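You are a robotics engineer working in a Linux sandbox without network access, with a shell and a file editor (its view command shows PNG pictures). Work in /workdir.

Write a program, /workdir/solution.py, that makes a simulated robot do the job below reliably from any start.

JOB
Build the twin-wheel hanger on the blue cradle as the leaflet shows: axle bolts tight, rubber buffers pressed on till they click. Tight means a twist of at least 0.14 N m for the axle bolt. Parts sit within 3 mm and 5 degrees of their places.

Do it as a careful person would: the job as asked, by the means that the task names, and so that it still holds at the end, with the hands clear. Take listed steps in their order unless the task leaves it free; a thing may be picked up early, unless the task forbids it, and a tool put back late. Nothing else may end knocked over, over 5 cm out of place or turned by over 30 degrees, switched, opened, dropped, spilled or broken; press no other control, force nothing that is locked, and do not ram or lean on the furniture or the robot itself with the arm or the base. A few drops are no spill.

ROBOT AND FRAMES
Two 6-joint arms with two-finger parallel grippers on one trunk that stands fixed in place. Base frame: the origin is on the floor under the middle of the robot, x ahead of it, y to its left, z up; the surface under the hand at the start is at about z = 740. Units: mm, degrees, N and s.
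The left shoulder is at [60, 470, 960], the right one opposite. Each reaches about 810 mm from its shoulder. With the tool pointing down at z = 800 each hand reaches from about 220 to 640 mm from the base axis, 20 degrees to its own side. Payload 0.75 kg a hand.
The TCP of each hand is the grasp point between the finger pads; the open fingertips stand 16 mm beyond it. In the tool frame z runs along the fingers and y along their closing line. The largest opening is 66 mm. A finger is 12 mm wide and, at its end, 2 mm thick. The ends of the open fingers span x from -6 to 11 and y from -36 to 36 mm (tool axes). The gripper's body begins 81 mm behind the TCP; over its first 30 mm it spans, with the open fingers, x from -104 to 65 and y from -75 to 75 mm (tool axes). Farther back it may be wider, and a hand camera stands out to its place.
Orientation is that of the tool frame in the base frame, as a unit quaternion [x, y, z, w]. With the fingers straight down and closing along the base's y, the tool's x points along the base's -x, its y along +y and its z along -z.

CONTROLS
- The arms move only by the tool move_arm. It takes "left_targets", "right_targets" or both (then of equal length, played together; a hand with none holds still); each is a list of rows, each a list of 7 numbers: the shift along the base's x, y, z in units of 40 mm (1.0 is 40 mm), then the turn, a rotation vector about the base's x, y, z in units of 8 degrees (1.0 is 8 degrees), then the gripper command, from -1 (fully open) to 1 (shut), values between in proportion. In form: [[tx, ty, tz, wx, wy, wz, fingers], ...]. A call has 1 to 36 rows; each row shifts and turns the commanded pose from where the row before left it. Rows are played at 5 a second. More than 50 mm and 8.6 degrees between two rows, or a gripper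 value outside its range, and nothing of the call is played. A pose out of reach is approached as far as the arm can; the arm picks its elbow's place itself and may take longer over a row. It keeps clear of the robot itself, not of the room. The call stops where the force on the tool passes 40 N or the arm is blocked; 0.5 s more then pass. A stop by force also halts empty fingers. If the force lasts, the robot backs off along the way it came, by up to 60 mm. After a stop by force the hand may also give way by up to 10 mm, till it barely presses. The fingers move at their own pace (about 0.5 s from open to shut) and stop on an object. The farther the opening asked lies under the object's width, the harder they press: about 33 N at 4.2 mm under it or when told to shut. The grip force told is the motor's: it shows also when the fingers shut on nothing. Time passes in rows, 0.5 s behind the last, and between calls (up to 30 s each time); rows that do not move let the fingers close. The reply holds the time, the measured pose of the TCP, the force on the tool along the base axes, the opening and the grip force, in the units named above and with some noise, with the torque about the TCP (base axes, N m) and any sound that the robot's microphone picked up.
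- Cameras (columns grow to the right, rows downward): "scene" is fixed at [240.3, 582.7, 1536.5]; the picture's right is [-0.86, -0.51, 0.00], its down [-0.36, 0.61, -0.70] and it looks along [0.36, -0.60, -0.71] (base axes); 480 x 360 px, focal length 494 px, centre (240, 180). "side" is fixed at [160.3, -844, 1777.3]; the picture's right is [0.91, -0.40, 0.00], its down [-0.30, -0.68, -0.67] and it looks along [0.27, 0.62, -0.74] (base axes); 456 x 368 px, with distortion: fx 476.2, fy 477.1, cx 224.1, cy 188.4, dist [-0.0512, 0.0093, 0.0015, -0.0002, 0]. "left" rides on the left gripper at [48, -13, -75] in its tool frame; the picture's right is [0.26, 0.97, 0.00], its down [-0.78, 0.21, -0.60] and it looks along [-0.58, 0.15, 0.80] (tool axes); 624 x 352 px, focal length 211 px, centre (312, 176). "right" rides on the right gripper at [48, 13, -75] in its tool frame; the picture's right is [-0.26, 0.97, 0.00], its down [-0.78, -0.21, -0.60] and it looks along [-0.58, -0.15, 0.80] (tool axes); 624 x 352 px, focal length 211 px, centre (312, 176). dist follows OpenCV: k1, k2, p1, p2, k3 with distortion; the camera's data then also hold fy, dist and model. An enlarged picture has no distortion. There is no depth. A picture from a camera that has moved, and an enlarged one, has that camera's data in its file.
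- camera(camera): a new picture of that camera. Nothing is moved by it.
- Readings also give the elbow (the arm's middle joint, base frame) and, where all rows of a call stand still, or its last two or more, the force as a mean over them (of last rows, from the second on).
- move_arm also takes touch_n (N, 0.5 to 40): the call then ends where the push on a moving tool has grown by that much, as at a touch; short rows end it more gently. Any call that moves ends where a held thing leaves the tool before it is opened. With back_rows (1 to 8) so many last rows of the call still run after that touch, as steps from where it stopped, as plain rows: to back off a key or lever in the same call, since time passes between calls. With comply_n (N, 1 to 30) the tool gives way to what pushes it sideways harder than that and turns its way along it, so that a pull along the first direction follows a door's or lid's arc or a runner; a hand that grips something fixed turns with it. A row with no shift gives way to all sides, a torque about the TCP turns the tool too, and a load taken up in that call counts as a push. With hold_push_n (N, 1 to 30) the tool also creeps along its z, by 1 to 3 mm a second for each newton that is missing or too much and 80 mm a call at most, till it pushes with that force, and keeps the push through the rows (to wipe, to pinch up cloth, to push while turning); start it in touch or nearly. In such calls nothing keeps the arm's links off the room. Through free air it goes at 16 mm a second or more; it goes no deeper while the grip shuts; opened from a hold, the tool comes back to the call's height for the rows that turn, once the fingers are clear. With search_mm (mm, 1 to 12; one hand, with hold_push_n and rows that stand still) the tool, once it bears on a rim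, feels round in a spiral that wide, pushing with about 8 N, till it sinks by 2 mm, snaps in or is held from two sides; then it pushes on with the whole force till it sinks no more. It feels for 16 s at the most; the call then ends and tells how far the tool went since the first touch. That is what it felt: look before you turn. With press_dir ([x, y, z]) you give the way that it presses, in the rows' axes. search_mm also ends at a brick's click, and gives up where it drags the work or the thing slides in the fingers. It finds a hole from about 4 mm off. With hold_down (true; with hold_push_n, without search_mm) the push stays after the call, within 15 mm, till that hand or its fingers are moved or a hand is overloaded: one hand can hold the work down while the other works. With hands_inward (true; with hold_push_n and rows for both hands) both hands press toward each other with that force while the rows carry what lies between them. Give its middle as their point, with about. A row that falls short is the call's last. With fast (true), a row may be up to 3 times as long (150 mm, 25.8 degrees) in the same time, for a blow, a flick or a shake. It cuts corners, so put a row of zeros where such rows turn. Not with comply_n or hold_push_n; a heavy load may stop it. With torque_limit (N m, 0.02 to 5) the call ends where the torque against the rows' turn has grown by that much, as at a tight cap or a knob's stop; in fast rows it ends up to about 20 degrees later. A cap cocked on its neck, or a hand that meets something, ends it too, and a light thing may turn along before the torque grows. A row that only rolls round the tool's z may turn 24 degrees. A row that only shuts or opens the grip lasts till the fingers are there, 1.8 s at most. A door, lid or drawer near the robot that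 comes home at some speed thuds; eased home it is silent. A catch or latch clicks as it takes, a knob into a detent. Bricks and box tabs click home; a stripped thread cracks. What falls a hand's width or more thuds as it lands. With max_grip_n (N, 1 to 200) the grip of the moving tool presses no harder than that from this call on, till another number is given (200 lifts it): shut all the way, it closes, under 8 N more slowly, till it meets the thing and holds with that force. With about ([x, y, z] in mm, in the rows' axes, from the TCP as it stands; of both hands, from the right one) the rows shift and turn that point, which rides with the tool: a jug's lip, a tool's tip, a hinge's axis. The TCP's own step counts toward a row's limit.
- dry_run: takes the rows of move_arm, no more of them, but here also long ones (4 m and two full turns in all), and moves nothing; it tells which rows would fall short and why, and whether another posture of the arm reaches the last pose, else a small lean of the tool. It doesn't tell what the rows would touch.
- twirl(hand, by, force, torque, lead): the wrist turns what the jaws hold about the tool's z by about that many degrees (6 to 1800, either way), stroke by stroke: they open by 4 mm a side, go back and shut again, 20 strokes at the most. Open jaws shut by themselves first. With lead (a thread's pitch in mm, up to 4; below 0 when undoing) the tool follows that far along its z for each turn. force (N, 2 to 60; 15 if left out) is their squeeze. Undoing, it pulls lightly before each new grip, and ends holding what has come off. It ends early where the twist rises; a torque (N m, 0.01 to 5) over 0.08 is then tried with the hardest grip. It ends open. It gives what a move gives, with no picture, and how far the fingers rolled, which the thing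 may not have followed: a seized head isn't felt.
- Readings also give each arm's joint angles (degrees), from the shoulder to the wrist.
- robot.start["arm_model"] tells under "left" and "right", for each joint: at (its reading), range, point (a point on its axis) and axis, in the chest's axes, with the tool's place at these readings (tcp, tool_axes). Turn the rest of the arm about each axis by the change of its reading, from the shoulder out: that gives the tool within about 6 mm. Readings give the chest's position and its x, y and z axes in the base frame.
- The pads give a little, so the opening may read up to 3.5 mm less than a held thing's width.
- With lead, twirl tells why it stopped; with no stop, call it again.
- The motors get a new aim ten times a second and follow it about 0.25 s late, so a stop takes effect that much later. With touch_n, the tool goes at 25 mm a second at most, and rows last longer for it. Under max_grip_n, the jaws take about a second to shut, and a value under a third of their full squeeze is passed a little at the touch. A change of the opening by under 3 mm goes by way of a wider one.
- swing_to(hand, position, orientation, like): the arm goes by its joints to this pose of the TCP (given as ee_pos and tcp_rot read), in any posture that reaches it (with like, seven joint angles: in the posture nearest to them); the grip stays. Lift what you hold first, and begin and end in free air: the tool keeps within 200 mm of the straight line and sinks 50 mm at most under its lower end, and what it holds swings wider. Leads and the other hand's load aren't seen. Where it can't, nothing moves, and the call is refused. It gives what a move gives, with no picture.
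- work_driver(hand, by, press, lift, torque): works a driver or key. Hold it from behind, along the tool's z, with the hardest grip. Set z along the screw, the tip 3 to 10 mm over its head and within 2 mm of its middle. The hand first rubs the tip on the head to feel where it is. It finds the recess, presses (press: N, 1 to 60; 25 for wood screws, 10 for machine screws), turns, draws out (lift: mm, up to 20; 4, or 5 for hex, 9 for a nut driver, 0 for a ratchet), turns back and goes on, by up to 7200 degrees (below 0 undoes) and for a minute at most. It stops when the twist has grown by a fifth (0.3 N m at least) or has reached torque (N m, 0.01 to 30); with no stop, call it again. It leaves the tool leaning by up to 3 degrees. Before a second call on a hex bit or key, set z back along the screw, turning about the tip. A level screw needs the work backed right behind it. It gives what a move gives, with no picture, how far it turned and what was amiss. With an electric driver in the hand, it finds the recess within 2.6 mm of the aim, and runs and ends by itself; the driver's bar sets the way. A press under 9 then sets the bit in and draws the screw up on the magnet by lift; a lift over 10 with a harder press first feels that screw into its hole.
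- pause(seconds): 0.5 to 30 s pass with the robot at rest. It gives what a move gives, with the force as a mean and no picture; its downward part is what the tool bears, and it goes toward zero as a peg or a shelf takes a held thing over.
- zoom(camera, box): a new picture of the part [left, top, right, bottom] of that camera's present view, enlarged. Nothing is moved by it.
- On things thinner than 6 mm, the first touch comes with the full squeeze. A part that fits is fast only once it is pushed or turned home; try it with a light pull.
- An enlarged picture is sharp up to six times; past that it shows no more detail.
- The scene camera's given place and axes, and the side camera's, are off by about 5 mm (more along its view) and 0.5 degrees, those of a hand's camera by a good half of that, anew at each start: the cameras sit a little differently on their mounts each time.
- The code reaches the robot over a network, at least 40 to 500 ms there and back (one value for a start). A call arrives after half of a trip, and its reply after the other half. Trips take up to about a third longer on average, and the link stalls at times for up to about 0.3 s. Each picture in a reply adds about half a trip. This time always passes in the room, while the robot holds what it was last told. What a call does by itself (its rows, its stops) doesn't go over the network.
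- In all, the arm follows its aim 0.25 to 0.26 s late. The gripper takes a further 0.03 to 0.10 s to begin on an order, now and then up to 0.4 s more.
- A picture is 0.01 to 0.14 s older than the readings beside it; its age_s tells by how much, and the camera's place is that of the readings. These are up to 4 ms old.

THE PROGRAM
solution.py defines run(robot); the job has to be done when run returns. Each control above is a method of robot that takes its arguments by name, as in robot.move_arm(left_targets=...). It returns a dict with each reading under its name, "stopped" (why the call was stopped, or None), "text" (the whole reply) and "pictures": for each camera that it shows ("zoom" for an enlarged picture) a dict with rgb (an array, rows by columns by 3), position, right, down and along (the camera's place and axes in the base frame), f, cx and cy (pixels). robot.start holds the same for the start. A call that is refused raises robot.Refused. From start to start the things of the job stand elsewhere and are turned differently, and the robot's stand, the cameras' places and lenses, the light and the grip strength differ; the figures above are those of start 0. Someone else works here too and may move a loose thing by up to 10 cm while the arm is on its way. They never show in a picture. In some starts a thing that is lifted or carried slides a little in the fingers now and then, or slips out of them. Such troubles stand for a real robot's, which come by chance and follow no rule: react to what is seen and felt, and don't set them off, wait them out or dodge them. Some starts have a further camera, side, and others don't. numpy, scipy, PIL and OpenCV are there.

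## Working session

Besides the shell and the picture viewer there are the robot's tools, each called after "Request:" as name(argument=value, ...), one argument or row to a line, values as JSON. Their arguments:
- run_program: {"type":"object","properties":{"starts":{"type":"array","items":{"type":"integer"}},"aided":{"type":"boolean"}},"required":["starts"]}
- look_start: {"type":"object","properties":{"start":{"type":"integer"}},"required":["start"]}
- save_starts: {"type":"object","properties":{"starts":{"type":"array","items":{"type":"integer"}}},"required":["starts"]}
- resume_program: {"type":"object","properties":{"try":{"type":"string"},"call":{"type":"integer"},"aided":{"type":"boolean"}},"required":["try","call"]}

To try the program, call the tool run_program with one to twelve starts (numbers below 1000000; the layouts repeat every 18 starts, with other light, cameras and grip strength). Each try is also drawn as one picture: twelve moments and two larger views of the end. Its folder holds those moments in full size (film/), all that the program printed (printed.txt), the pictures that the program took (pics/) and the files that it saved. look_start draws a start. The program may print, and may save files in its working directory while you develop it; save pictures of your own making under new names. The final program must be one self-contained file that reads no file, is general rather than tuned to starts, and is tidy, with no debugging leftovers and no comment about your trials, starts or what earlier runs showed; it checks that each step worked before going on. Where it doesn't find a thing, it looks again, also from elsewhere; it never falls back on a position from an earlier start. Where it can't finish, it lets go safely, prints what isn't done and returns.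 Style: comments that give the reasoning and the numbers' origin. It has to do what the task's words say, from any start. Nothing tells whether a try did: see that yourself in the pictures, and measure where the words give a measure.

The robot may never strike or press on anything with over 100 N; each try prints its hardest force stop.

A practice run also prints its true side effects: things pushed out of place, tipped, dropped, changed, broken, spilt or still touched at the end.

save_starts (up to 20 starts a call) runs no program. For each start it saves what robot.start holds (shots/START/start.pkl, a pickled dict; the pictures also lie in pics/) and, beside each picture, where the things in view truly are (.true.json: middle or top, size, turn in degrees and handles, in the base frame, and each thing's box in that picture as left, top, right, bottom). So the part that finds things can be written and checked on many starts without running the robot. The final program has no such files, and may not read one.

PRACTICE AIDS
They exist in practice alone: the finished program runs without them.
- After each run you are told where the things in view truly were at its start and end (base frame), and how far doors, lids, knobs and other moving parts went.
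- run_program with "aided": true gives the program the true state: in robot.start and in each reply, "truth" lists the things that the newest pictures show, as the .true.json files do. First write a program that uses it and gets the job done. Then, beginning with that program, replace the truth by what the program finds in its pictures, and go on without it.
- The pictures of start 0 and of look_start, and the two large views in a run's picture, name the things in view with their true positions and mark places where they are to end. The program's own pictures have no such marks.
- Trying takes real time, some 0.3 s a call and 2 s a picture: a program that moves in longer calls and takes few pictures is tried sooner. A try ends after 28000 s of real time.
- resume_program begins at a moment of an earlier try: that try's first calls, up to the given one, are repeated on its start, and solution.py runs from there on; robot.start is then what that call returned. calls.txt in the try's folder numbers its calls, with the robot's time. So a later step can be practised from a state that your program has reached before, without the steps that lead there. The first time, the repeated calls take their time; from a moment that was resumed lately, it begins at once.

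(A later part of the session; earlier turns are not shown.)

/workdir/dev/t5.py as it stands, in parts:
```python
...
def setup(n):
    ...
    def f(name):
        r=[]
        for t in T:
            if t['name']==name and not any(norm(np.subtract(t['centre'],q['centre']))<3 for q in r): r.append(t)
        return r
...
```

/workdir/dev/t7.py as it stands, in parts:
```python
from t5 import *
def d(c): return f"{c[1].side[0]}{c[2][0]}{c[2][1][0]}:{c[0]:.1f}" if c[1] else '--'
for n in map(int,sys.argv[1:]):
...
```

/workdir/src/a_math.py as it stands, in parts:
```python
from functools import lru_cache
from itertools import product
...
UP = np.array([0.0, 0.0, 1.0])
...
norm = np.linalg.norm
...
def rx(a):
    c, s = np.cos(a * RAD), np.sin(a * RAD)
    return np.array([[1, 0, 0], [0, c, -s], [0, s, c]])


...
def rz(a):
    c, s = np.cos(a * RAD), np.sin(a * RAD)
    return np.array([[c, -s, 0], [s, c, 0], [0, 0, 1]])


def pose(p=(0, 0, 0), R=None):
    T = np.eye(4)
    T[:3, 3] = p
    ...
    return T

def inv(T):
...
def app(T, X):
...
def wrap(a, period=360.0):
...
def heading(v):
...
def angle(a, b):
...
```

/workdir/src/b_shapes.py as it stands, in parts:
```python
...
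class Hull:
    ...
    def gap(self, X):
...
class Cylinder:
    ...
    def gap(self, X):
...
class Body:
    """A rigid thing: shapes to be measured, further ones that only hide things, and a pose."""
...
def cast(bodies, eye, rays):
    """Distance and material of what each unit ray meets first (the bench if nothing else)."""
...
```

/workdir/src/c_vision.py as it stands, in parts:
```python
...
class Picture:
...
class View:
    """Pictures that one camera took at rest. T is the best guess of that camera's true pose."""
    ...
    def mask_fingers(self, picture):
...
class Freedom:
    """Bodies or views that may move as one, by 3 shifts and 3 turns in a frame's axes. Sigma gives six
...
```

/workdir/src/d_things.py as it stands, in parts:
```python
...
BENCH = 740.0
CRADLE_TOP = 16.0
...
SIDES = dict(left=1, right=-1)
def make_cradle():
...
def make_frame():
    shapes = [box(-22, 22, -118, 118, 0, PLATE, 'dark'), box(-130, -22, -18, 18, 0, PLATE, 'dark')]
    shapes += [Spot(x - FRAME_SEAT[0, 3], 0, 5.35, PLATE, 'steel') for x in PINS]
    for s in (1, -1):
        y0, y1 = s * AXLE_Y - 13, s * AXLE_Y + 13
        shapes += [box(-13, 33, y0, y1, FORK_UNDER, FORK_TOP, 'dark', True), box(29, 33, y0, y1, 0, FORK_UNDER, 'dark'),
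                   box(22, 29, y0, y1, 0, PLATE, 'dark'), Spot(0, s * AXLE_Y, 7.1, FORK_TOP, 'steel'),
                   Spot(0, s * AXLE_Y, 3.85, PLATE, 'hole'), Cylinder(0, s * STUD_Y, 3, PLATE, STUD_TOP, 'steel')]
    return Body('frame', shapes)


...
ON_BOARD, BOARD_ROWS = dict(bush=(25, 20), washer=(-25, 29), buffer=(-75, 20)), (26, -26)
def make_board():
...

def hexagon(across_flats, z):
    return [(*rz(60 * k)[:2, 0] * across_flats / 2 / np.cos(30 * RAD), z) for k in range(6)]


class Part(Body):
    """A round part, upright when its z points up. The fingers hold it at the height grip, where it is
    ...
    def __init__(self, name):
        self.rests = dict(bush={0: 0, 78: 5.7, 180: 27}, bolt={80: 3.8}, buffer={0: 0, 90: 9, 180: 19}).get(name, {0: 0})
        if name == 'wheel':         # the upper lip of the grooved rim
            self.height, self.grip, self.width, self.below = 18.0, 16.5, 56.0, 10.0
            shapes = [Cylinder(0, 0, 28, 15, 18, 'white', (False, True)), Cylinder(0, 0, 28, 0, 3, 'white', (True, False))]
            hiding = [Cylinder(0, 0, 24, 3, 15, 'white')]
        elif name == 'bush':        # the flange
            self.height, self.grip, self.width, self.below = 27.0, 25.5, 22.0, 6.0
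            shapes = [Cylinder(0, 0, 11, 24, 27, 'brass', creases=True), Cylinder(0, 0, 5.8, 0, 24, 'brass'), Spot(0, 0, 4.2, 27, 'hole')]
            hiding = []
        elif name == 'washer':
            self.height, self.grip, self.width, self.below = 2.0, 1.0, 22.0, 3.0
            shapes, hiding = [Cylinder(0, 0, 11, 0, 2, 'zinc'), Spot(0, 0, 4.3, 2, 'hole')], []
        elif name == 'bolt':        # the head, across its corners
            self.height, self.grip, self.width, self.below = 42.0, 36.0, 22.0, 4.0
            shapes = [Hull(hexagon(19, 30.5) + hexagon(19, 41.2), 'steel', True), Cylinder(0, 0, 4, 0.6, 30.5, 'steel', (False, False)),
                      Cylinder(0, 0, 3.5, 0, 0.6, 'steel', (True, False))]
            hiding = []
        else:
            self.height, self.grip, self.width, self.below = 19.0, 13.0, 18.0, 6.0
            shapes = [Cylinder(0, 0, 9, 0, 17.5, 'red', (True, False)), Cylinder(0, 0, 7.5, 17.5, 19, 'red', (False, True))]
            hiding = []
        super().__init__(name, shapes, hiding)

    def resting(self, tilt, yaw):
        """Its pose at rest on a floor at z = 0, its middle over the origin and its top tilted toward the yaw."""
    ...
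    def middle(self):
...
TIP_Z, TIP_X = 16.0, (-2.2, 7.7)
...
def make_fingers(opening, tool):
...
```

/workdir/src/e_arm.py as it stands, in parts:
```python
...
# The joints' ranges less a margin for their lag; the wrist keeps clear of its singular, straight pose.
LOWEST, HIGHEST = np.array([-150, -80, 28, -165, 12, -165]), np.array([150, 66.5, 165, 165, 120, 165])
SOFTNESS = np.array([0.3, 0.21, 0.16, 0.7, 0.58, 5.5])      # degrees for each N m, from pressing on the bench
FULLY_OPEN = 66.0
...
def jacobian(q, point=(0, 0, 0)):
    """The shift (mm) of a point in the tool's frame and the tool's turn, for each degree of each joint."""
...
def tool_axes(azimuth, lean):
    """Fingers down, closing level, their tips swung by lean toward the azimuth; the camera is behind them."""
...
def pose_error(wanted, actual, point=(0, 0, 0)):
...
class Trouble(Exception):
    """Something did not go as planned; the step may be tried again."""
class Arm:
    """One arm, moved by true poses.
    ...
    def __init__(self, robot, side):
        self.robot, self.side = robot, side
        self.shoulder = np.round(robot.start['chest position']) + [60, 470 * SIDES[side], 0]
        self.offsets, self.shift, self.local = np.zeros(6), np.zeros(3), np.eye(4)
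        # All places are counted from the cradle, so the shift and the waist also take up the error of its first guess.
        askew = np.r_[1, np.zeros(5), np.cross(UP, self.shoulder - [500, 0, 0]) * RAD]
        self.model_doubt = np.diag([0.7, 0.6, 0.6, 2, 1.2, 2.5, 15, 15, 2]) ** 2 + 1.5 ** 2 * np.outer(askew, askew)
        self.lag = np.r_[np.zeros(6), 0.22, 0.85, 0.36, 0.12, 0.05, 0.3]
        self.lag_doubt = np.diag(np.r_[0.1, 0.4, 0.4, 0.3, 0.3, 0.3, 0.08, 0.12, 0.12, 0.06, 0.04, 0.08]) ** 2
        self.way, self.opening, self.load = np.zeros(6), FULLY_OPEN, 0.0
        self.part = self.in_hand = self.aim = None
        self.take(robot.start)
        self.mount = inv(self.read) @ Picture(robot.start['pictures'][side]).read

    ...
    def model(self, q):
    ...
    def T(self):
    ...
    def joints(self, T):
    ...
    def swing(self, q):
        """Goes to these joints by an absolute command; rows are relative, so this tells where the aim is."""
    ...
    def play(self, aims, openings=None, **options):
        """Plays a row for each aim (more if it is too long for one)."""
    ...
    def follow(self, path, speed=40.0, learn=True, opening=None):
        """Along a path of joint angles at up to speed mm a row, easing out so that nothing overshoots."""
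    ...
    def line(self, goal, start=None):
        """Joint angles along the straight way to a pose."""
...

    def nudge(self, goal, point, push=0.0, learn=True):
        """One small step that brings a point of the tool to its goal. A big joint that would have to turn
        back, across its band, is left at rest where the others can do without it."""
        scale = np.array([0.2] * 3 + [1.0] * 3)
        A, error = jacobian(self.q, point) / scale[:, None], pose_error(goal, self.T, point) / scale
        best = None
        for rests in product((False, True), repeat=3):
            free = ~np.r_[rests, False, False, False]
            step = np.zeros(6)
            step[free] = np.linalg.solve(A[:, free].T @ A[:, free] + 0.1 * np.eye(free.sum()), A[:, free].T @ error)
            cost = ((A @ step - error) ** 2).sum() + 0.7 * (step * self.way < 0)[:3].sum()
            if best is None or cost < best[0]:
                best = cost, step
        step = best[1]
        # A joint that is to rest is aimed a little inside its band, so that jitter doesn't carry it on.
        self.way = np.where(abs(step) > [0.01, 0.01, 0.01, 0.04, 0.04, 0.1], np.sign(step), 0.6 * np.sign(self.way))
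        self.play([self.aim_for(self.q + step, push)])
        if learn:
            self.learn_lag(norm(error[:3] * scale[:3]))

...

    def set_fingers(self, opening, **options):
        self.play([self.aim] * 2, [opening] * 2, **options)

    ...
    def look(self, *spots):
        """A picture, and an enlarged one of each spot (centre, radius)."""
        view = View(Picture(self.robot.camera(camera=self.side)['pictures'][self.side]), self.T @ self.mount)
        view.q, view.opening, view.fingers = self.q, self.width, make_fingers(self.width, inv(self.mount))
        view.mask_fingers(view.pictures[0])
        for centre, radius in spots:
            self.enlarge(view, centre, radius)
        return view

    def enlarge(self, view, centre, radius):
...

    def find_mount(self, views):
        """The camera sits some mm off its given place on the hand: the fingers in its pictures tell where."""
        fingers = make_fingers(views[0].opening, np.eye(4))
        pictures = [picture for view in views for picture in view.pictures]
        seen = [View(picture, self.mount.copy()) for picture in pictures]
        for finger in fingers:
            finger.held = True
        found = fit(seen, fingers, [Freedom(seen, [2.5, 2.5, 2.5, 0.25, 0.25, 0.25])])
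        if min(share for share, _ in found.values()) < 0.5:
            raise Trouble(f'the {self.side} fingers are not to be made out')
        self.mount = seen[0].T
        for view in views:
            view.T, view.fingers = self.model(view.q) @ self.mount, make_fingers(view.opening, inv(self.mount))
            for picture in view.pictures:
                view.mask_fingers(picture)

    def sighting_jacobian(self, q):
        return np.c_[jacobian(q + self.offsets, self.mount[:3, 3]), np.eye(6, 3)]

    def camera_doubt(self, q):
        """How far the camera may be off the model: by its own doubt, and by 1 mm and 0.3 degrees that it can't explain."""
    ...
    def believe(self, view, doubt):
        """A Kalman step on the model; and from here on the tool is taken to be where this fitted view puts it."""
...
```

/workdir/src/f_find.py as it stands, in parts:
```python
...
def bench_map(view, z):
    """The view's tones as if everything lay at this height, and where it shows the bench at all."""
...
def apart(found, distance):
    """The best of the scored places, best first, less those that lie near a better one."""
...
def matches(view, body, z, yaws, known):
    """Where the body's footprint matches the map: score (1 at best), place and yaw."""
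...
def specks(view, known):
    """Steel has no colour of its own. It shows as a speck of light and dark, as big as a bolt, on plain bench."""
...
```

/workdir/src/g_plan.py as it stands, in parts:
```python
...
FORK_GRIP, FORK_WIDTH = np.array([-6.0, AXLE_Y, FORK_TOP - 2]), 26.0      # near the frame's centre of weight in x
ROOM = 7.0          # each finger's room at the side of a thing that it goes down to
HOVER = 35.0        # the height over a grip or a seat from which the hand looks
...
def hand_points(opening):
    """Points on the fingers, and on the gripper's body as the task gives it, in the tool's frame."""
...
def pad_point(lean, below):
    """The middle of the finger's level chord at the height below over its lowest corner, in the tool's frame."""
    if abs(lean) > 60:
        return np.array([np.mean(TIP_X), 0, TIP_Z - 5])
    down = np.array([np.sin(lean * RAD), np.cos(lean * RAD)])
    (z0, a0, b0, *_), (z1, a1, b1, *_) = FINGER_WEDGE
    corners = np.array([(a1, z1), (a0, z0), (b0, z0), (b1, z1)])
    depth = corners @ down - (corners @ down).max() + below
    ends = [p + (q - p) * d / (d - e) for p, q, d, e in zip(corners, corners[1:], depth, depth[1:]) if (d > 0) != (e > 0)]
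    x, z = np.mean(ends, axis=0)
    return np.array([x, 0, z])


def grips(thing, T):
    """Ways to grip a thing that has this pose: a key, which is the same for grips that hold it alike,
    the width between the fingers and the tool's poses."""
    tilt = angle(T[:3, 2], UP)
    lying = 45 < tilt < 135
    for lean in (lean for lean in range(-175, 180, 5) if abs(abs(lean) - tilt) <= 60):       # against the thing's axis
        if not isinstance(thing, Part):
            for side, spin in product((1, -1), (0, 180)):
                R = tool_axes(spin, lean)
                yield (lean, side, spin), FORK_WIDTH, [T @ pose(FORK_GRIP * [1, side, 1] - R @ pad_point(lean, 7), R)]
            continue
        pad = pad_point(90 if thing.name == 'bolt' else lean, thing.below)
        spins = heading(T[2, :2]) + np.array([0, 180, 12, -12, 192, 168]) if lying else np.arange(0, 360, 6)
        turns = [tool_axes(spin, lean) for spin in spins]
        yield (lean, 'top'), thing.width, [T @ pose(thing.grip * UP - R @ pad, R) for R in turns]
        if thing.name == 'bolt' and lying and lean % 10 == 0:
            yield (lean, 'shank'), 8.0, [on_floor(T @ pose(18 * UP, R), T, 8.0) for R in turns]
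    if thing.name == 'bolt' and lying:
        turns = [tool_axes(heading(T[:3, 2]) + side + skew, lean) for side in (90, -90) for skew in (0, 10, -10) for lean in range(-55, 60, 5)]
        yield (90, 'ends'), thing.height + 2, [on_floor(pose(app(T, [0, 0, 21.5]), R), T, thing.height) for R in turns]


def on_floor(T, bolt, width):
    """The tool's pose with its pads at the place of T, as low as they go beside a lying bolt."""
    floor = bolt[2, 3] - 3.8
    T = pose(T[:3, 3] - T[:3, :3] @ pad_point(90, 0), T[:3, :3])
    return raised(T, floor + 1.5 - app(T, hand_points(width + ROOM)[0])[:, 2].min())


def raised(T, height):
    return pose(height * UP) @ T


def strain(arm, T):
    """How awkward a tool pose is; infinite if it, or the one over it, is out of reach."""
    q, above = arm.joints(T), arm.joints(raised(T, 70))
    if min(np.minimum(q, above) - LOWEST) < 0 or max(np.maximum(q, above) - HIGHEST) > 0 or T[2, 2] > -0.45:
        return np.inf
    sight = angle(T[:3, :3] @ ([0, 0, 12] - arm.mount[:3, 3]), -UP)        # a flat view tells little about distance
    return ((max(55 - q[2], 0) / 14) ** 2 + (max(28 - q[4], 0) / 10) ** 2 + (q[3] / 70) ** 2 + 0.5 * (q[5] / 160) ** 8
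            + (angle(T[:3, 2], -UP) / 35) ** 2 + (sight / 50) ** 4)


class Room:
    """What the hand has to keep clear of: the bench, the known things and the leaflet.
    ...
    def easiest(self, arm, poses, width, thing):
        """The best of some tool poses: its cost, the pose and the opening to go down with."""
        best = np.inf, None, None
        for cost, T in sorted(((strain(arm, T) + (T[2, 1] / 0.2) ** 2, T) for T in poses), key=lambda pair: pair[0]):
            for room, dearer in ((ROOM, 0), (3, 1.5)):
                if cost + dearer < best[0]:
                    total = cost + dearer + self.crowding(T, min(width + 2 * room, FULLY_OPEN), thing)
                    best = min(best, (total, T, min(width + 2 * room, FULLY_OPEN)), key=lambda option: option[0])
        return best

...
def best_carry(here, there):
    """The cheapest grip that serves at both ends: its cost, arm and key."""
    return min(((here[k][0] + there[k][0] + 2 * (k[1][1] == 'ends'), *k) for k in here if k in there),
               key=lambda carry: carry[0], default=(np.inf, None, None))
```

```bash
cd /workdir/dev; python3 - <<'E'
p='/workdir/src/g_plan.py'; s=open(p).read()
i=s.index("def grips("); j=s.index("def raised")
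s=s[:i]+'''def grips(thing, T):
    """Ways to grip a thing that has this pose: a key, which is the same for grips that hold it alike, the
    width between the fingers, and tool poses, each with a cost for being askew."""
    tilt = angle(T[:3, 2], UP)
    lying = 45 < tilt < 135

    def placed(point, pad, turns, skews=(0,)):
        """A lying part swings round between the closing fingers, so they may come down on it askew."""
        turns = [(skew, rz(skew) @ T[:3, :3] @ R) for R in turns for skew in skews]
        return [((skew / 14) ** 2 + (R[2, 1] / 0.22) ** 2, pose(app(T, point) - R @ pad, R)) for skew, R in turns if R[2, 2] < -0.5]

    for lean in (lean for lean in range(-175, 180, 5) if abs(abs(lean) - tilt) < 60):       # against the thing's axis
        if not isinstance(thing, Part):
            for side, spin in product((1, -1), (0, 180)):
                yield (lean, (side, spin)), FORK_WIDTH, placed(FORK_GRIP * [1, side, 1], pad_point(lean, 7), [tool_axes(spin, lean)])
        elif not lying:
            yield (lean, 'top'), thing.width, placed(thing.grip * UP, pad_point(lean, thing.below), [tool_axes(a, lean) for a in range(0, 360, 6)])
        else:
            turns = [tool_axes(heading(T[2, :2]) + side + roll, lean) for side in (0, 180) for roll in (0, 12, -12)]
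            yield (lean, 'top'), thing.width, placed(thing.grip * UP, TIP - [0, 0, 4], turns, (0, 15, -15))
            if thing.name == 'bolt' and lean % 10 == 0:
                yield (lean, 'shank'), 8.0, placed(22 * UP, TIP - [0, 0, 3], turns, (0, 20, -20))
    if thing.name == 'bolt' and lying:      # the head is pinched like a coin, with the fingertips just clear of the shank
        turns = [rz(a) @ rx(side) for a in range(0, 360, 5) for side in (90, -90)]
        yield (90, 'pinch'), 11.5, placed(thing.grip * UP, TIP + [0, 0, 4.5], turns, (0, 12, -12, 24, -24))


'''+s[j:]
def rep(a,b):
    global s
    assert s.count(a)>=1,a
    s=s.replace(a,b)
rep("""    if abs(lean) > 60:
        return np.array([np.mean(TIP_X), 0, TIP_Z - 5])
""","""    lean = wrap(lean, 180)
""")
rep("ROOM = 7.0 ","TIP = np.array([np.mean(TIP_X), 0, TIP_Z])\nROOM = 7.0 ")
rep("((strain(arm, T) + (T[2, 1] / 0.2) ** 2, T) for T in poses)","((strain(arm, T) + askew, T) for askew, T in poses)")
rep(" or T[2, 2] > -0.45","")
rep("2 * (k[1][1] == 'ends')","2 * (k[1][1] == 'pinch')")
rep("""    q, above = arm.joints(T), arm.joints(raised(T, 70))
    if min(np.minimum(q, above) - LOWEST) < 0 or max(np.maximum(q, above) - HIGHEST) > 0:
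        return np.inf
""","""    q = arm.joints(T)
    if not (allowed(q) and allowed(arm.joints(raised(T, 70)))):
        return np.inf
""")
rep("def strain","def allowed(q):\n    return (q > LOWEST).all() and (q < HIGHEST).all()\n\n\ndef strain")
rep("(max(28 - q[4], 0) / 10) ** 2 +","(max(q[1] - 63, 0) / 4) ** 2 + (max(28 - q[4], 0) / 10) ** 2\n            +")
rep("(q[5] / 160) ** 8\n            + ","(q[5] / 160) ** 8 + ")
open(p,'w').write(s)
p='/workdir/src/e_arm.py'; s=open(p).read()
rep("np.array([-150, -80, 28, -165, 12, -165]), np.array([150, 66.5, 165, 165, 120, 165])","np.array([-150, -80, 26, -165, 12, -170]), np.array([150, 68.5, 165, 165, 121, 170])")
open(p,'w').write(s)
E
sed -i "s/{c\[2\]\[1\]\[0\]}/{str(c[2][1])[0]}/" t7.py
export OMP_NUM_THREADS=1 OPENBLAS_NUM_THREADS=1; (python3 t7.py 0 1 2 3 4 5 6 7 8 > a.txt &  python3 t7.py 9 10 11 12 13 14 15 16 17 > b.txt; wait); cat a.txt b.txt
```

```text
0 [ 407. -231.] r-50t:7.2 | [ 581. -300.] r-50t:5.9 2
1 [ 450. -148.] r-50t:6.2 | [ 343. -289.] r-50t:6.2 2
2 [ 468. -179.] --(r40t:9.6>l-55t:5.5) | [ 625. -208.] r-50t:7.6 2
3 [ 608. -166.] --(r-100s:1.2>l-55t:5.5) | [ 494. -192.] r-50t:14.3(r-90s:1.1>r-50t:5.9) 5
4 [ 288. -139.] r-50t:6.8 | [ 413. -340.] r-50t:11.3(r-85t:0.2>l-50t:5.8) 3
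5 [596. -17.] --(r90p:11.8>l-55t:6.0) | [ 298. -187.] r-50t:6.2 2
6 [676. -91.] --(r-40t:14.8>l-55t:5.5) | [ 660. -342.] r-50t:5.9 2
7 [298.  16.] l-55t:5.4 | [ 595. -246.] r-50t:6.7 2
8 [602.  12.] r-35t:18.4(l90p:9.5>l-55t:5.4) | [ 613. -331.] r-55t:12.0(r-100s:1.0>l-50t:5.8) 4
9 [584. -36.] --(r90p:6.1>l-55t:5.5) | [ 341. -110.] --(r90p:3.8>r-50t:5.9) 5
10 [597. -82.] --(r90p:12.3>l-55t:5.7) | [ 723. -187.] --(-- 0 19) 2
11 [ 419. -195.] --(r-90s:1.8>l-50t:5.9) | [ 349. -250.] r-50t:6.1 3
12 [593. -11.] --(l90p:16.1>l-55t:5.7) | [ 566. -208.] r-55t:10.7(r-95t:1.2>l-50t:5.9) 4
13 [595.  49.] --(l90p:10.5>l-55t:5.6) | [ 555. -147.] --(r-80s:1.3>l-50t:5.9) 4
14 [ 649. -159.] --(-- 17 23) | [ 294. -150.] r-50t:10.0(r60t:1.5>l-50t:5.8) 4
15 [347.  13.] l-50t:5.9 | [418. -34.] r-50t:10.1(l75t:3.9>r-50t:5.8) 4
16 [ 488. -181.] --(r90p:3.8>l-50t:5.9) | [ 365. -407.] r-50t:6.4 3
17 [ 658. -232.] r-50t:6.0 | [ 592. -230.] --(r-90t:0.5>l-50t:5.9) 3
```

```bash
cd /workdir/dev; cat > t8.py <<'E'
from t5 import *
arms,cr,fr,bo,P=setup(10); p=[p for p in P if p.name=='bolt' and p.p[0]>700][0]; room=Room([cr,bo],p.middle[0]+30); a=arms[1]
R=[]
for key,w,poses in grips(p,p.T):
    for c,T in poses:
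        q=a.joints(T); R.append((max((LOWEST-q).max(),(q-HIGHEST).max()),key,q,a.joints(raised(T,70)),angle(T[:3,2],-UP),[round(room.gap(app(T,X)),1) for X in hand_points(w+6)] if q[2]>22 else 0,c))
for r in sorted(R,key=lambda r:r[0])[:8]: print(*r)
print(bo.T,p.T)
E
python3 t8.py
```

```text
-5.043993746847292 (90, 'pinch') [ 28.78  63.46  60.73 -81.84  22.01 -95.06] [  28.78   54.68   63.69  -68.43   23.51 -109.6 ] 55.60725490002222 [np.float64(-1.3), np.float64(-31.8)] 3.561785626052136
-4.985831175961593 (90, 'pinch') [ 28.75  63.51  59.58 -79.21  22.16  82.07] [ 28.75  54.87  62.35 -65.99  23.93  67.72] 55.607254900022184 [np.float64(3.0), np.float64(-8.5)] 3.561785626052136
-4.5712839615475644 (90, 'pinch') [  28.64   63.93   56.28  -60.77   24.55 -116.01] [  28.64   55.62   58.56  -50.65   27.97 -127.29] 50.726549792650445 [np.float64(3.5), np.float64(-19.3)] 3.561785626052136
-4.286898634843197 (90, 'pinch') [ 28.59  64.21  54.76 -58.45  25.14  61.41] [ 28.59  56.04  56.85 -48.78  28.77  50.57] 50.72654979265044 [np.float64(7.3), np.float64(-5.7)] 3.561785626052136
-3.2346812435651486 (90, 'pinch') [  28.44   65.27   50.4   -44.56   30.03 -132.21] [  28.44   57.43   52.    -38.06   34.72 -139.9 ] 45.86397053617525 [np.float64(6.1), np.float64(-9.8)] 3.561785626052136
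-2.6542979164763665 (90, 'pinch') [ 28.38  65.85  48.38 -42.83  31.03  45.74] [ 28.38  58.15  49.78 -36.73  35.88  38.44] 45.863970536175245 [np.float64(7.9), np.float64(4.4)] 3.561785626052136
-0.6937432358487854 (90, 'pinch') [  28.2    67.81   42.42  -33.29   37.87 -143.65] [  28.2    60.49   43.3   -29.38   43.38 -148.79] 41.02646137001551 [np.float64(7.8), np.float64(-9.6)] 3.561785626052136
-0.09441531696288052 (90, 'pinch') [ 32.06  68.41  50.02 -69.64  36.08 -99.85] [  32.06   59.62   53.56  -63.29   38.18 -107.82] 55.60725490002222 [np.float64(-0.6), np.float64(-31.8)] 1.3577039933990749
[[   1.   -0.    0.  565.]
 [   0.    1.    0. -175.]
 [   0.    0.    1.  740.]
 [   0.    0.    0.    1.]] [[  -0.04    0.97   -0.25  728.35]
 [  -0.17   -0.26   -0.95 -167.02]
 [  -0.98    0.      0.17  743.8 ]
 [   0.      0.      0.      1.  ]]
```

```bash
cd /workdir/dev; python3 - <<'E'
p='/workdir/src/g_plan.py'; s=open(p).read()
def rep(a,b):
    global s
    assert s.count(a)>=1,a
    s=s.replace(a,b)
rep("turns = [rz(a) @ rx(side) for a in range(0, 360, 5) for side in (90, -90)]","turns = [T[:3, :3].T @ tool_axes(heading(T[:3, 2]) + side, lean) for side in (90, -90) for lean in range(-55, 60, 5)]")
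open(p,'w').write(s)
p='/workdir/src/e_arm.py'; s=open(p).read()
i=s.index("    def nudge("); j=s.index("    def set_fingers")
s=s[:i]+'''    def nudge(self, goal, point):
        """One small step that brings a point of the tool toward its goal. Each mm of command adds jitter, so the
        big joints don't turn back across their wide bands for it: the wrist makes up for them."""
        scale = np.array([0.2, 0.2, 0.4, 1.0, 1.0, 1.0])
        A, error = jacobian(self.q, point) / scale[:, None], pose_error(goal, self.T, point) / scale
        best = None
        for rests in product((False, True), repeat=3):
            free = ~np.r_[rests, False, False, False]
            step = np.zeros(6)
            step[free] = np.linalg.solve(A[:, free].T @ A[:, free] + np.eye(free.sum()), A[:, free].T @ error)
            cost = ((A @ step - error) ** 2).sum() + (step ** 2).sum() + ((step * self.way < 0)[:3] * [1.5, 40, 6]).sum()
            if best is None or cost < best[0]:
                best = cost, step
        way = np.where(abs(best[1]) > [0, 0, 0, 0.05, 0.03, 0.2], np.sign(best[1]), self.way)
        aim, self.way = self.aim + best[1] + (way - self.way) * self.lag[6:], way
        self.play([aim])
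        return jacobian(self.q, point)[:3] @ best[1]

    def settle(self, goal, point, within=0.5, tries=6):
        for _ in range(tries):
            error = pose_error(goal, self.T, point)
            if norm(error[:2]) < within and abs(error[2]) < 1.2 and norm(error[3:]) < 1.5:
                break
            self.nudge(goal, point)

'''+s[j:]
rep("def find_mount(self, views):","def find_mount(self, view):")
i=s.index("        fingers = make_fingers(views[0]"); j=s.index("    def sighting_jacobian")
s=s[:i]+'''        self.enlarge(view, app(self.T, [0, 0, 8]), 48)
        fingers, seen = make_fingers(self.width, np.eye(4)), View(view.pictures[0], self.mount.copy())
        seen.pictures = view.pictures
        for finger in fingers:
            finger.held = True
        found = fit(seen, fingers, [Freedom(seen, [3, 3, 3, 0.25, 0.25, 0.25])])
        if min(share for share, _ in found.values()) < 0.5:
            raise Trouble(f'the {self.side} fingers are not to be made out')
        self.mount, view.T, view.fingers = seen.T, self.T @ seen.T, make_fingers(self.width, inv(seen.T))
        for picture in view.pictures:
            view.mask_fingers(picture)

'''+s[j:]
rep("view.q, view.opening, view.fingers = self.q, self.width, make_fingers(self.width, inv(self.mount))","view.q, view.grey, view.fingers = self.q, self.grey, make_fingers(self.width, inv(self.mount))")
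rep("self.part = self.in_hand = self.aim = None","self.part = self.in_hand = self.aim = self.grey = None")
open(p,'w').write(s)
E
cat > ../src/h_bench.py <<'E'


# ----------------------------------------------------------------------------------------------
# The bench: what is known to lie where, going about over it, and searching it
# ----------------------------------------------------------------------------------------------

# Poses from which the hands' cameras together show the whole bench: for each arm three rows (y), and in
# each row three places (x, lean). The middle one of the first row shows the cradle.
LOOKOUT_ROWS, LOOKOUT_PLACES = dict(left=(260, 110, 400), right=(-170, -330, -20)), ((420, 5), (330, -5), (500, 15))
CARRY_HEIGHT = BENCH + 72       # clears a bolt that stands in the hanger, the tallest thing at 63 mm
FOUND = 0.6                     # the share of a thing's outline that has to lie on edges


class Bench:
    def __init__(self, robot):
        self.arms = [Arm(robot, side) for side in SIDES]
        self.cradle, self.frame, self.board = make_cradle(), make_frame(), make_board()
        self.loose, self.built = [], []      # the parts that were found, and what is already on the cradle

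    @property
    def known(self):
        return [b for b in dict.fromkeys([self.cradle, self.frame, self.board, *self.built, *self.loose]) if b.T is not None]

    def room(self, *things):
        behind = [app(thing.T, thing.corners)[:, 0].max() + 12 for thing in things if thing]
        return Room(self.known, max([(self.cradle.p[0] if self.cradle.T is not None else 550) + 95, *behind]))

    # ---- going about ----

    def park_pose(self, arm):
        return pose([320, 470 * SIDES[arm.side], 1000], tool_axes(0, 0))

    def park(self, arm):
        if norm(arm.T[:3, 3] - self.park_pose(arm)[:3, 3]) > 40:
            self.travel(arm, self.park_pose(arm))

    def use(self, arm):
        for other in self.arms:
            if other is not arm:
                self.park(other)

    def travel(self, arm, goal, opening=None):
        """Straight up, across by the joints and straight down. Where the way across would dip or swing out
        toward the leaflet, it is taken higher or nearer to the shoulder."""
        points = np.vstack([*hand_points(FULLY_OPEN), *([app(arm.in_hand, arm.part.corners)] if arm.part else [])])
        reach = max(app(T, points)[:, 0].max() - (app(T, points)[:, 2].min() - BENCH) / 2 for T in (arm.T, goal))
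        room = Room([], max(self.room().leaflet, reach))
        for higher, nearer in product((0, 40, 90), (0, 25, 50)):
            up, over = (raised(T, max(CARRY_HEIGHT + higher - app(T, points)[:, 2].min(), 0)) for T in (arm.T, goal))
            a, b = (np.clip(arm.joints(T), LOWEST, HIGHEST) for T in (up, over))
            fold = nearer * np.array([0, -0.8, 1, 0, 0, 0])
            across = [a + (b - a) * s + fold * np.sin(np.pi * s) for s in np.linspace(0, 1, 21)]
            clouds = [app(arm.local @ arm.model(q), points) for q in across]
            if all(X[:, 2].min() > CARRY_HEIGHT - 8 and room.gap(X) > 0 for X in clouds):
                break
        arm.follow(np.clip([*arm.line(up), *across, *arm.line(goal, over)], LOWEST - 3, HIGHEST + 1), 30 if arm.part else 45, opening=opening)

    # ---- looking about ----

    def orient(self, arm, view):
        """Corrects the arm's idea of where it is by the cradle in this view; tells if that could be done."""
        start = view.T = arm.model(view.q) @ arm.mount
        freedom = Freedom(view, arm.camera_doubt(view.q))
        share, count = fit(view, [self.cradle], [freedom], self.known)[self.cradle]
        if share < FOUND or count < 40:
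            view.T, freedom.doubt = start, arm.camera_doubt(view.q)
        arm.believe(view, freedom.doubt)
        return view.T is not start

    def lookouts(self, arms, near=None):
        """Takes the arms to one lookout after another, the nearest to a place first, and gives their views."""
        places = [(arm, x, LOOKOUT_ROWS[arm.side][row], lean) for row in range(3) for arm in arms for x, lean in LOOKOUT_PLACES]
        if near is not None:
            places.sort(key=lambda place: np.hypot(place[1] + 70 + 4 * place[3] - near[0], (place[2] - near[1]) / 2))
        for arm, x, y, lean in places:
            self.use(arm)
            self.travel(arm, pose([x, y, 1000], tool_axes(-15 * SIDES[arm.side], lean)), FULLY_OPEN)
            yield arm, arm.look()

    def begin(self):
        """Parks the arms, and has each find its camera's mount, the bench's grey and the cradle."""
        for arm in self.arms:
            arm.swing(arm.joints(self.park_pose(arm)))
        for arm in self.arms:
            for _, view in self.lookouts([arm]):
                if arm.grey is None:
                    arm.find_mount(view)
                    t, seen = bench_map(view, BENCH)
                    arm.grey = view.grey = np.median(t[seen], axis=0)
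                if self.cradle.T is None:
                    best = matches(view, self.cradle, BENCH + CRADLE_TOP, [0], [])[:1]
                    self.cradle.T = pose([*best[0][1][:2], BENCH]) if best else None
                if self.cradle.T is not None and self.orient(arm, view):
                    self.scan(arm, view)
                    break
                if arm is self.arms[0]:
                    self.cradle.T = None
            else:
                raise Trouble('the cradle is not to be found')

    def missing(self):
        names = [thing.name for thing in (self.frame, self.board) if thing.T is None]
        return names + [name for name in PART_NAMES if sum(part.name == name for part in self.loose + self.built) < 2]

    def search(self, names, near=None):
        """Looks round till these things are all found."""
        wanted = lambda: set(names) & set(self.missing())
        if wanted():
            for arm, view in self.lookouts(self.arms if 'frame' in wanted() else self.arms[::-1], near):
                self.orient(arm, view)
                self.scan(arm, view)
                if not wanted():
                    break

    def scan(self, arm, view):
        """Tries the guesses that a view gives for all that is missing."""
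        for name in ('frame', 'board', *PART_NAMES):
            if name not in self.missing() or (name in ON_BOARD and self.board.T is None):
                continue
            if name == 'frame':
                guesses = matches(view, self.frame, BENCH + 18, range(0, 360, 10), self.known)[:1]
            elif name == 'board':
                guesses = matches(view, self.board, BENCH + 20, range(-90, 90, 10), self.known)[:1]
            elif name == 'bolt':
                guesses = specks(view, self.known)[:8]
            else:
                guesses = matches(view, Part(name), BENCH + 16, [0], self.known if name == 'wheel' else self.built[1:] + self.loose)[:4]
            for score, place, yaw in guesses:
                if name in self.missing() and (name == 'bolt' or score > 0.48):
                    close = copy(view)
                    close.pictures = view.pictures[:1]
                    arm.enlarge(close, place, 125 if name in ('frame', 'board') else 45)
                    if name == 'frame':
                        self.identify_frame(close, place, yaw)
                    elif name == 'board':
                        self.identify_board(close, place, yaw)
                    else:
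                        self.identify_part(close, place, name)

    def identify_frame(self, view, place, yaw):
        self.frame.T = pose([*place[:2], BENCH + 10], rz(yaw))        # it lies on a wooden rest, not always level
        share, count = fit(view, [self.frame], [Freedom(self.frame, [6, 6, 5, 4, 4, 4])], self.known)[self.frame]
        if share < FOUND or count < 200:
            self.frame.T = None

    def identify_board(self, view, place, yaw):
        """The board is the same both ways round; the parts on it tell its ends apart."""
        options = []
        for turn in (yaw, yaw + 180):
            board = make_board()
            board.T, parts = pose([*place[:2], BENCH], rz(turn)), [Part(name) for name in ON_BOARD for _ in BOARD_ROWS]
            for part, y in zip(parts, BOARD_ROWS * 3):
                part.T = board.T @ pose([ON_BOARD[part.name][0], y, ON_BOARD[part.name][1]])
            fit(view, [board, *parts], [Freedom([board, *parts], [5, 5, 1, 0, 0, 4])], self.known)
            found = fit(view, [board, *parts], [Freedom(part, [1, 1, 0, 0, 0, 0]) for part in parts], self.known, coarse=False)
            if found[board][0] > FOUND and min(count for _, count in found.values()) > 8:
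                options.append((sum(share for share, _ in found.values()), board.T, [part for part in parts if found[part][0] > FOUND]))
        if options:
            _, self.board.T, parts = max(options, key=lambda option: option[0])
            self.loose += [part for part in parts if all(norm(part.p - other.p) > 10 for other in self.loose)]

    def floor(self, place):
        """The height of what lies under a place."""
        return 1e4 - min(cast([b for b in self.known if not b.held], place * [1, 1, 0] + 1e4 * UP, -UP[None])[0][0], 1e4 - BENCH)

    def identify_part(self, view, place, name):
        """Fits the part in each way that it can rest."""
        part, options = Part(name), []
        for _ in range(3):
            place = view.p + (place - view.p) * (self.floor(place) + min(part.height / 2, 9) - view.p[2]) / (place[2] - view.p[2])
        for tilt in part.rests:
            for yaw in range(0, 360, 30) if 0 < tilt < 180 else [0]:
                part.T = pose([*place[:2], self.floor(place)]) @ part.resting(tilt, yaw)
                freedom = Freedom(part, [3.5, 3.5, 1, 0, 0, 12], pose(part.middle))
                share, count = fit(view, [part], [freedom], self.known)[part]
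                options.append((share * (count > 30), part.T))
        share, part.T = max(options, key=lambda option: option[0])
        if share > self.enough(view, part) and all(norm(part.middle - other.middle) > 12 for other in self.loose + self.built[1:]):
            self.loose.append(part)

    def enough(self, view, part):
        return 0.7
E
python3 - <<'E'
p='/workdir/src/d_things.py'; s=open(p).read()
s=s.replace("def hexagon","PART_NAMES = ('wheel', 'bush', 'washer', 'bolt', 'buffer')\n\n\ndef hexagon")
s=s.replace("""        super().__init__(name, shapes, hiding)
""","""        super().__init__(name, shapes, hiding)
        self.corners = np.array(hexagon(self.width, 0) + hexagon(self.width, self.height))
""")
s=s.replace("""    return Body('frame', shapes)""","""    frame = Body('frame', shapes)
    frame.corners = np.array([(x, s * y, 0) for x, y in ((-130, 18), (-22, 118), (22, 118), (33, 63)) for s in (1, -1)])
    return frame""")
s=s.replace("27.0, 25.5, 22.0, 6.0","27.0, 25.5, 22.0, 4.5").replace("2.0, 1.0, 22.0, 3.0","2.0, 1.0, 22.0, 2.8")
open(p,'w').write(s)
p='/workdir/src/a_math.py'; s=open(p).read()
s=s.replace("from functools","from copy import copy\nfrom functools"); open(p,'w').write(s)
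E
cat > dbg.py <<'E'


# ---- dev only ----
import pickle,time,traceback
LOG=[]
class Spy:
    def __init__(s,r): s.r=r; s.n=0; s.start=r.start; s.Refused=r.Refused; s.truth=None; s.time=0
    def __getattr__(s,name):
        def call(**k):
            s.n+=1; o=getattr(s.r,name)(**k); s.time=o.get('time',s.time)
            for p in o.get('pictures',{}).values(): p['call']=s.n
            if o.get('truth'): s.truth=o['truth']; LOG.append(dict(kind='truth',n=s.n,truth=o['truth']))
            if name=='move_arm' or name=='pause':
                t=o['text']; sd='left' if 'left_targets' in k else 'right'
                LOG.append(dict(kind='move',n=s.n,side=sd,text=t,time=o['time'],pos=o[sd+'_ee_pos'],rot=o[sd+'_tcp_rot'],F=o[sd+'_wrist_force'],M=o[sd+'_moment'],w=o[sd+'_gripper_width'],stopped=o['stopped']))
            return o
        return call
_pinit=Picture.__init__
def _p(self,d): _pinit(self,d); self.call=d.get('call')
Picture.__init__=_p
_fit=fit
def _bd(b): return dict(name=b.name,T=b.T.copy(),held=b.held)
def fit(views,bodies,freedoms,scene=(),coarse=True):
    import sys
    v=views[0] if isinstance(views,list) else views; before=[b.T.copy() for b in bodies]; T0=v.T.copy()
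    r=_fit(views,bodies,freedoms,scene,coarse)
    LOG.append(dict(kind='fit',by=sys._getframe(1).f_code.co_name,n=SPY.n,calls=[p.call for p in v.pictures],T=v.T.copy(),T0=T0,fingers=[f.T.copy() for f in v.fingers],before=before,
        bodies=[_bd(b) for b in bodies],scene=[_bd(b) for b in scene if b not in bodies],res=[r[b] for b in bodies],moved=[f.moved for f in freedoms],sd=[np.sqrt(np.diag(f.doubt)) for f in freedoms],grey=getattr(v,'grey',None)))
    return r
_play=Arm.play
def _pl(self,*a,**k):
    import sys
    try: return _play(self,*a,**k)
    finally: LOG.append(dict(kind='play',by=sys._getframe(1).f_code.co_name+'<'+sys._getframe(2).f_code.co_name,n=SPY.n,side=self.side,T=self.T,q=self.q.copy(),aim=self.aim,way=self.way.copy(),part=None if self.part is None else self.part.T.copy(),w=self.width))
Arm.play=_pl
def dump(J):
    A=[{k:(v.copy() if hasattr(v,'copy') else v) for k,v in a.__dict__.items() if k not in('robot','part')} for a in J.arms]
    return dict(arms=A,fixed=[b.T for b in (J.cradle,J.frame,J.board)],loose=[_bd(b) for b in J.loose],built=[_bd(b) for b in J.built],extra=pickle.dumps(getattr(J,'done',None)))
def restore(J,S):
    for a,d in zip(J.arms,S['arms']): a.__dict__.update(d)
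    for b,T in zip((J.cradle,J.frame,J.board),S['fixed']): b.T=T
    def mk(d):
        if d['name']=='frame': return J.frame
        p=Part(d['name']); p.T=d['T']; return p
    J.loose=[mk(d) for d in S['loose']]; J.built=[mk(d) for d in S['built']]; J.done=pickle.loads(S['extra'])
def mark(J,name): LOG.append(dict(kind='mark',name=name,n=SPY.n,time=SPY.time,state=dump(J)))
def run(robot):
    global SPY
    SPY=Spy(robot); np.set_printoptions(precision=1,suppress=True,linewidth=200); t=time.time()
    try: dev(SPY)
    except Exception: print(traceback.format_exc()[-900:])
    finally:
        pickle.dump(LOG,open('log.pkl','wb')); print('calls',SPY.n,'sim',round(SPY.time),'real',round(time.time()-t))
E
cat > x.py <<'E'
def dev(robot):
    import os
    print(os.path.exists('/workdir/runs/011_start9/log.pkl'))
    Bench.enough=lambda s,v,p: 2 if p.name=='bolt' else .7
    J=Bench(robot); J.begin()
    for i,(arm,view) in zip(range(5),J.lookouts(J.arms[::-1])):
        if i==0: continue
        J.orient(arm,view); J.scan(arm,view)
    mark(J,'end'); print(J.missing())
E
python3 build.py dbg.py x.py; sed -i "s/^def d(c)/def dd(c)/" t5.py; python3 t7.py 10 12 5
```

```text
10 [597. -82.] --(r90p:7.1>l-55t:5.7) | [ 723. -187.] --(r90p:10.3>r-50t:5.7) 2
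12 [593. -11.] --(l90p:11.8>l-55t:5.7) | [ 566. -208.] r-55t:10.7(r-95t:1.2>l-50t:5.9) 3
5 [596. -17.] --(r90p:7.4>l-55t:5.7) | [ 298. -187.] r-50t:6.2 2
```

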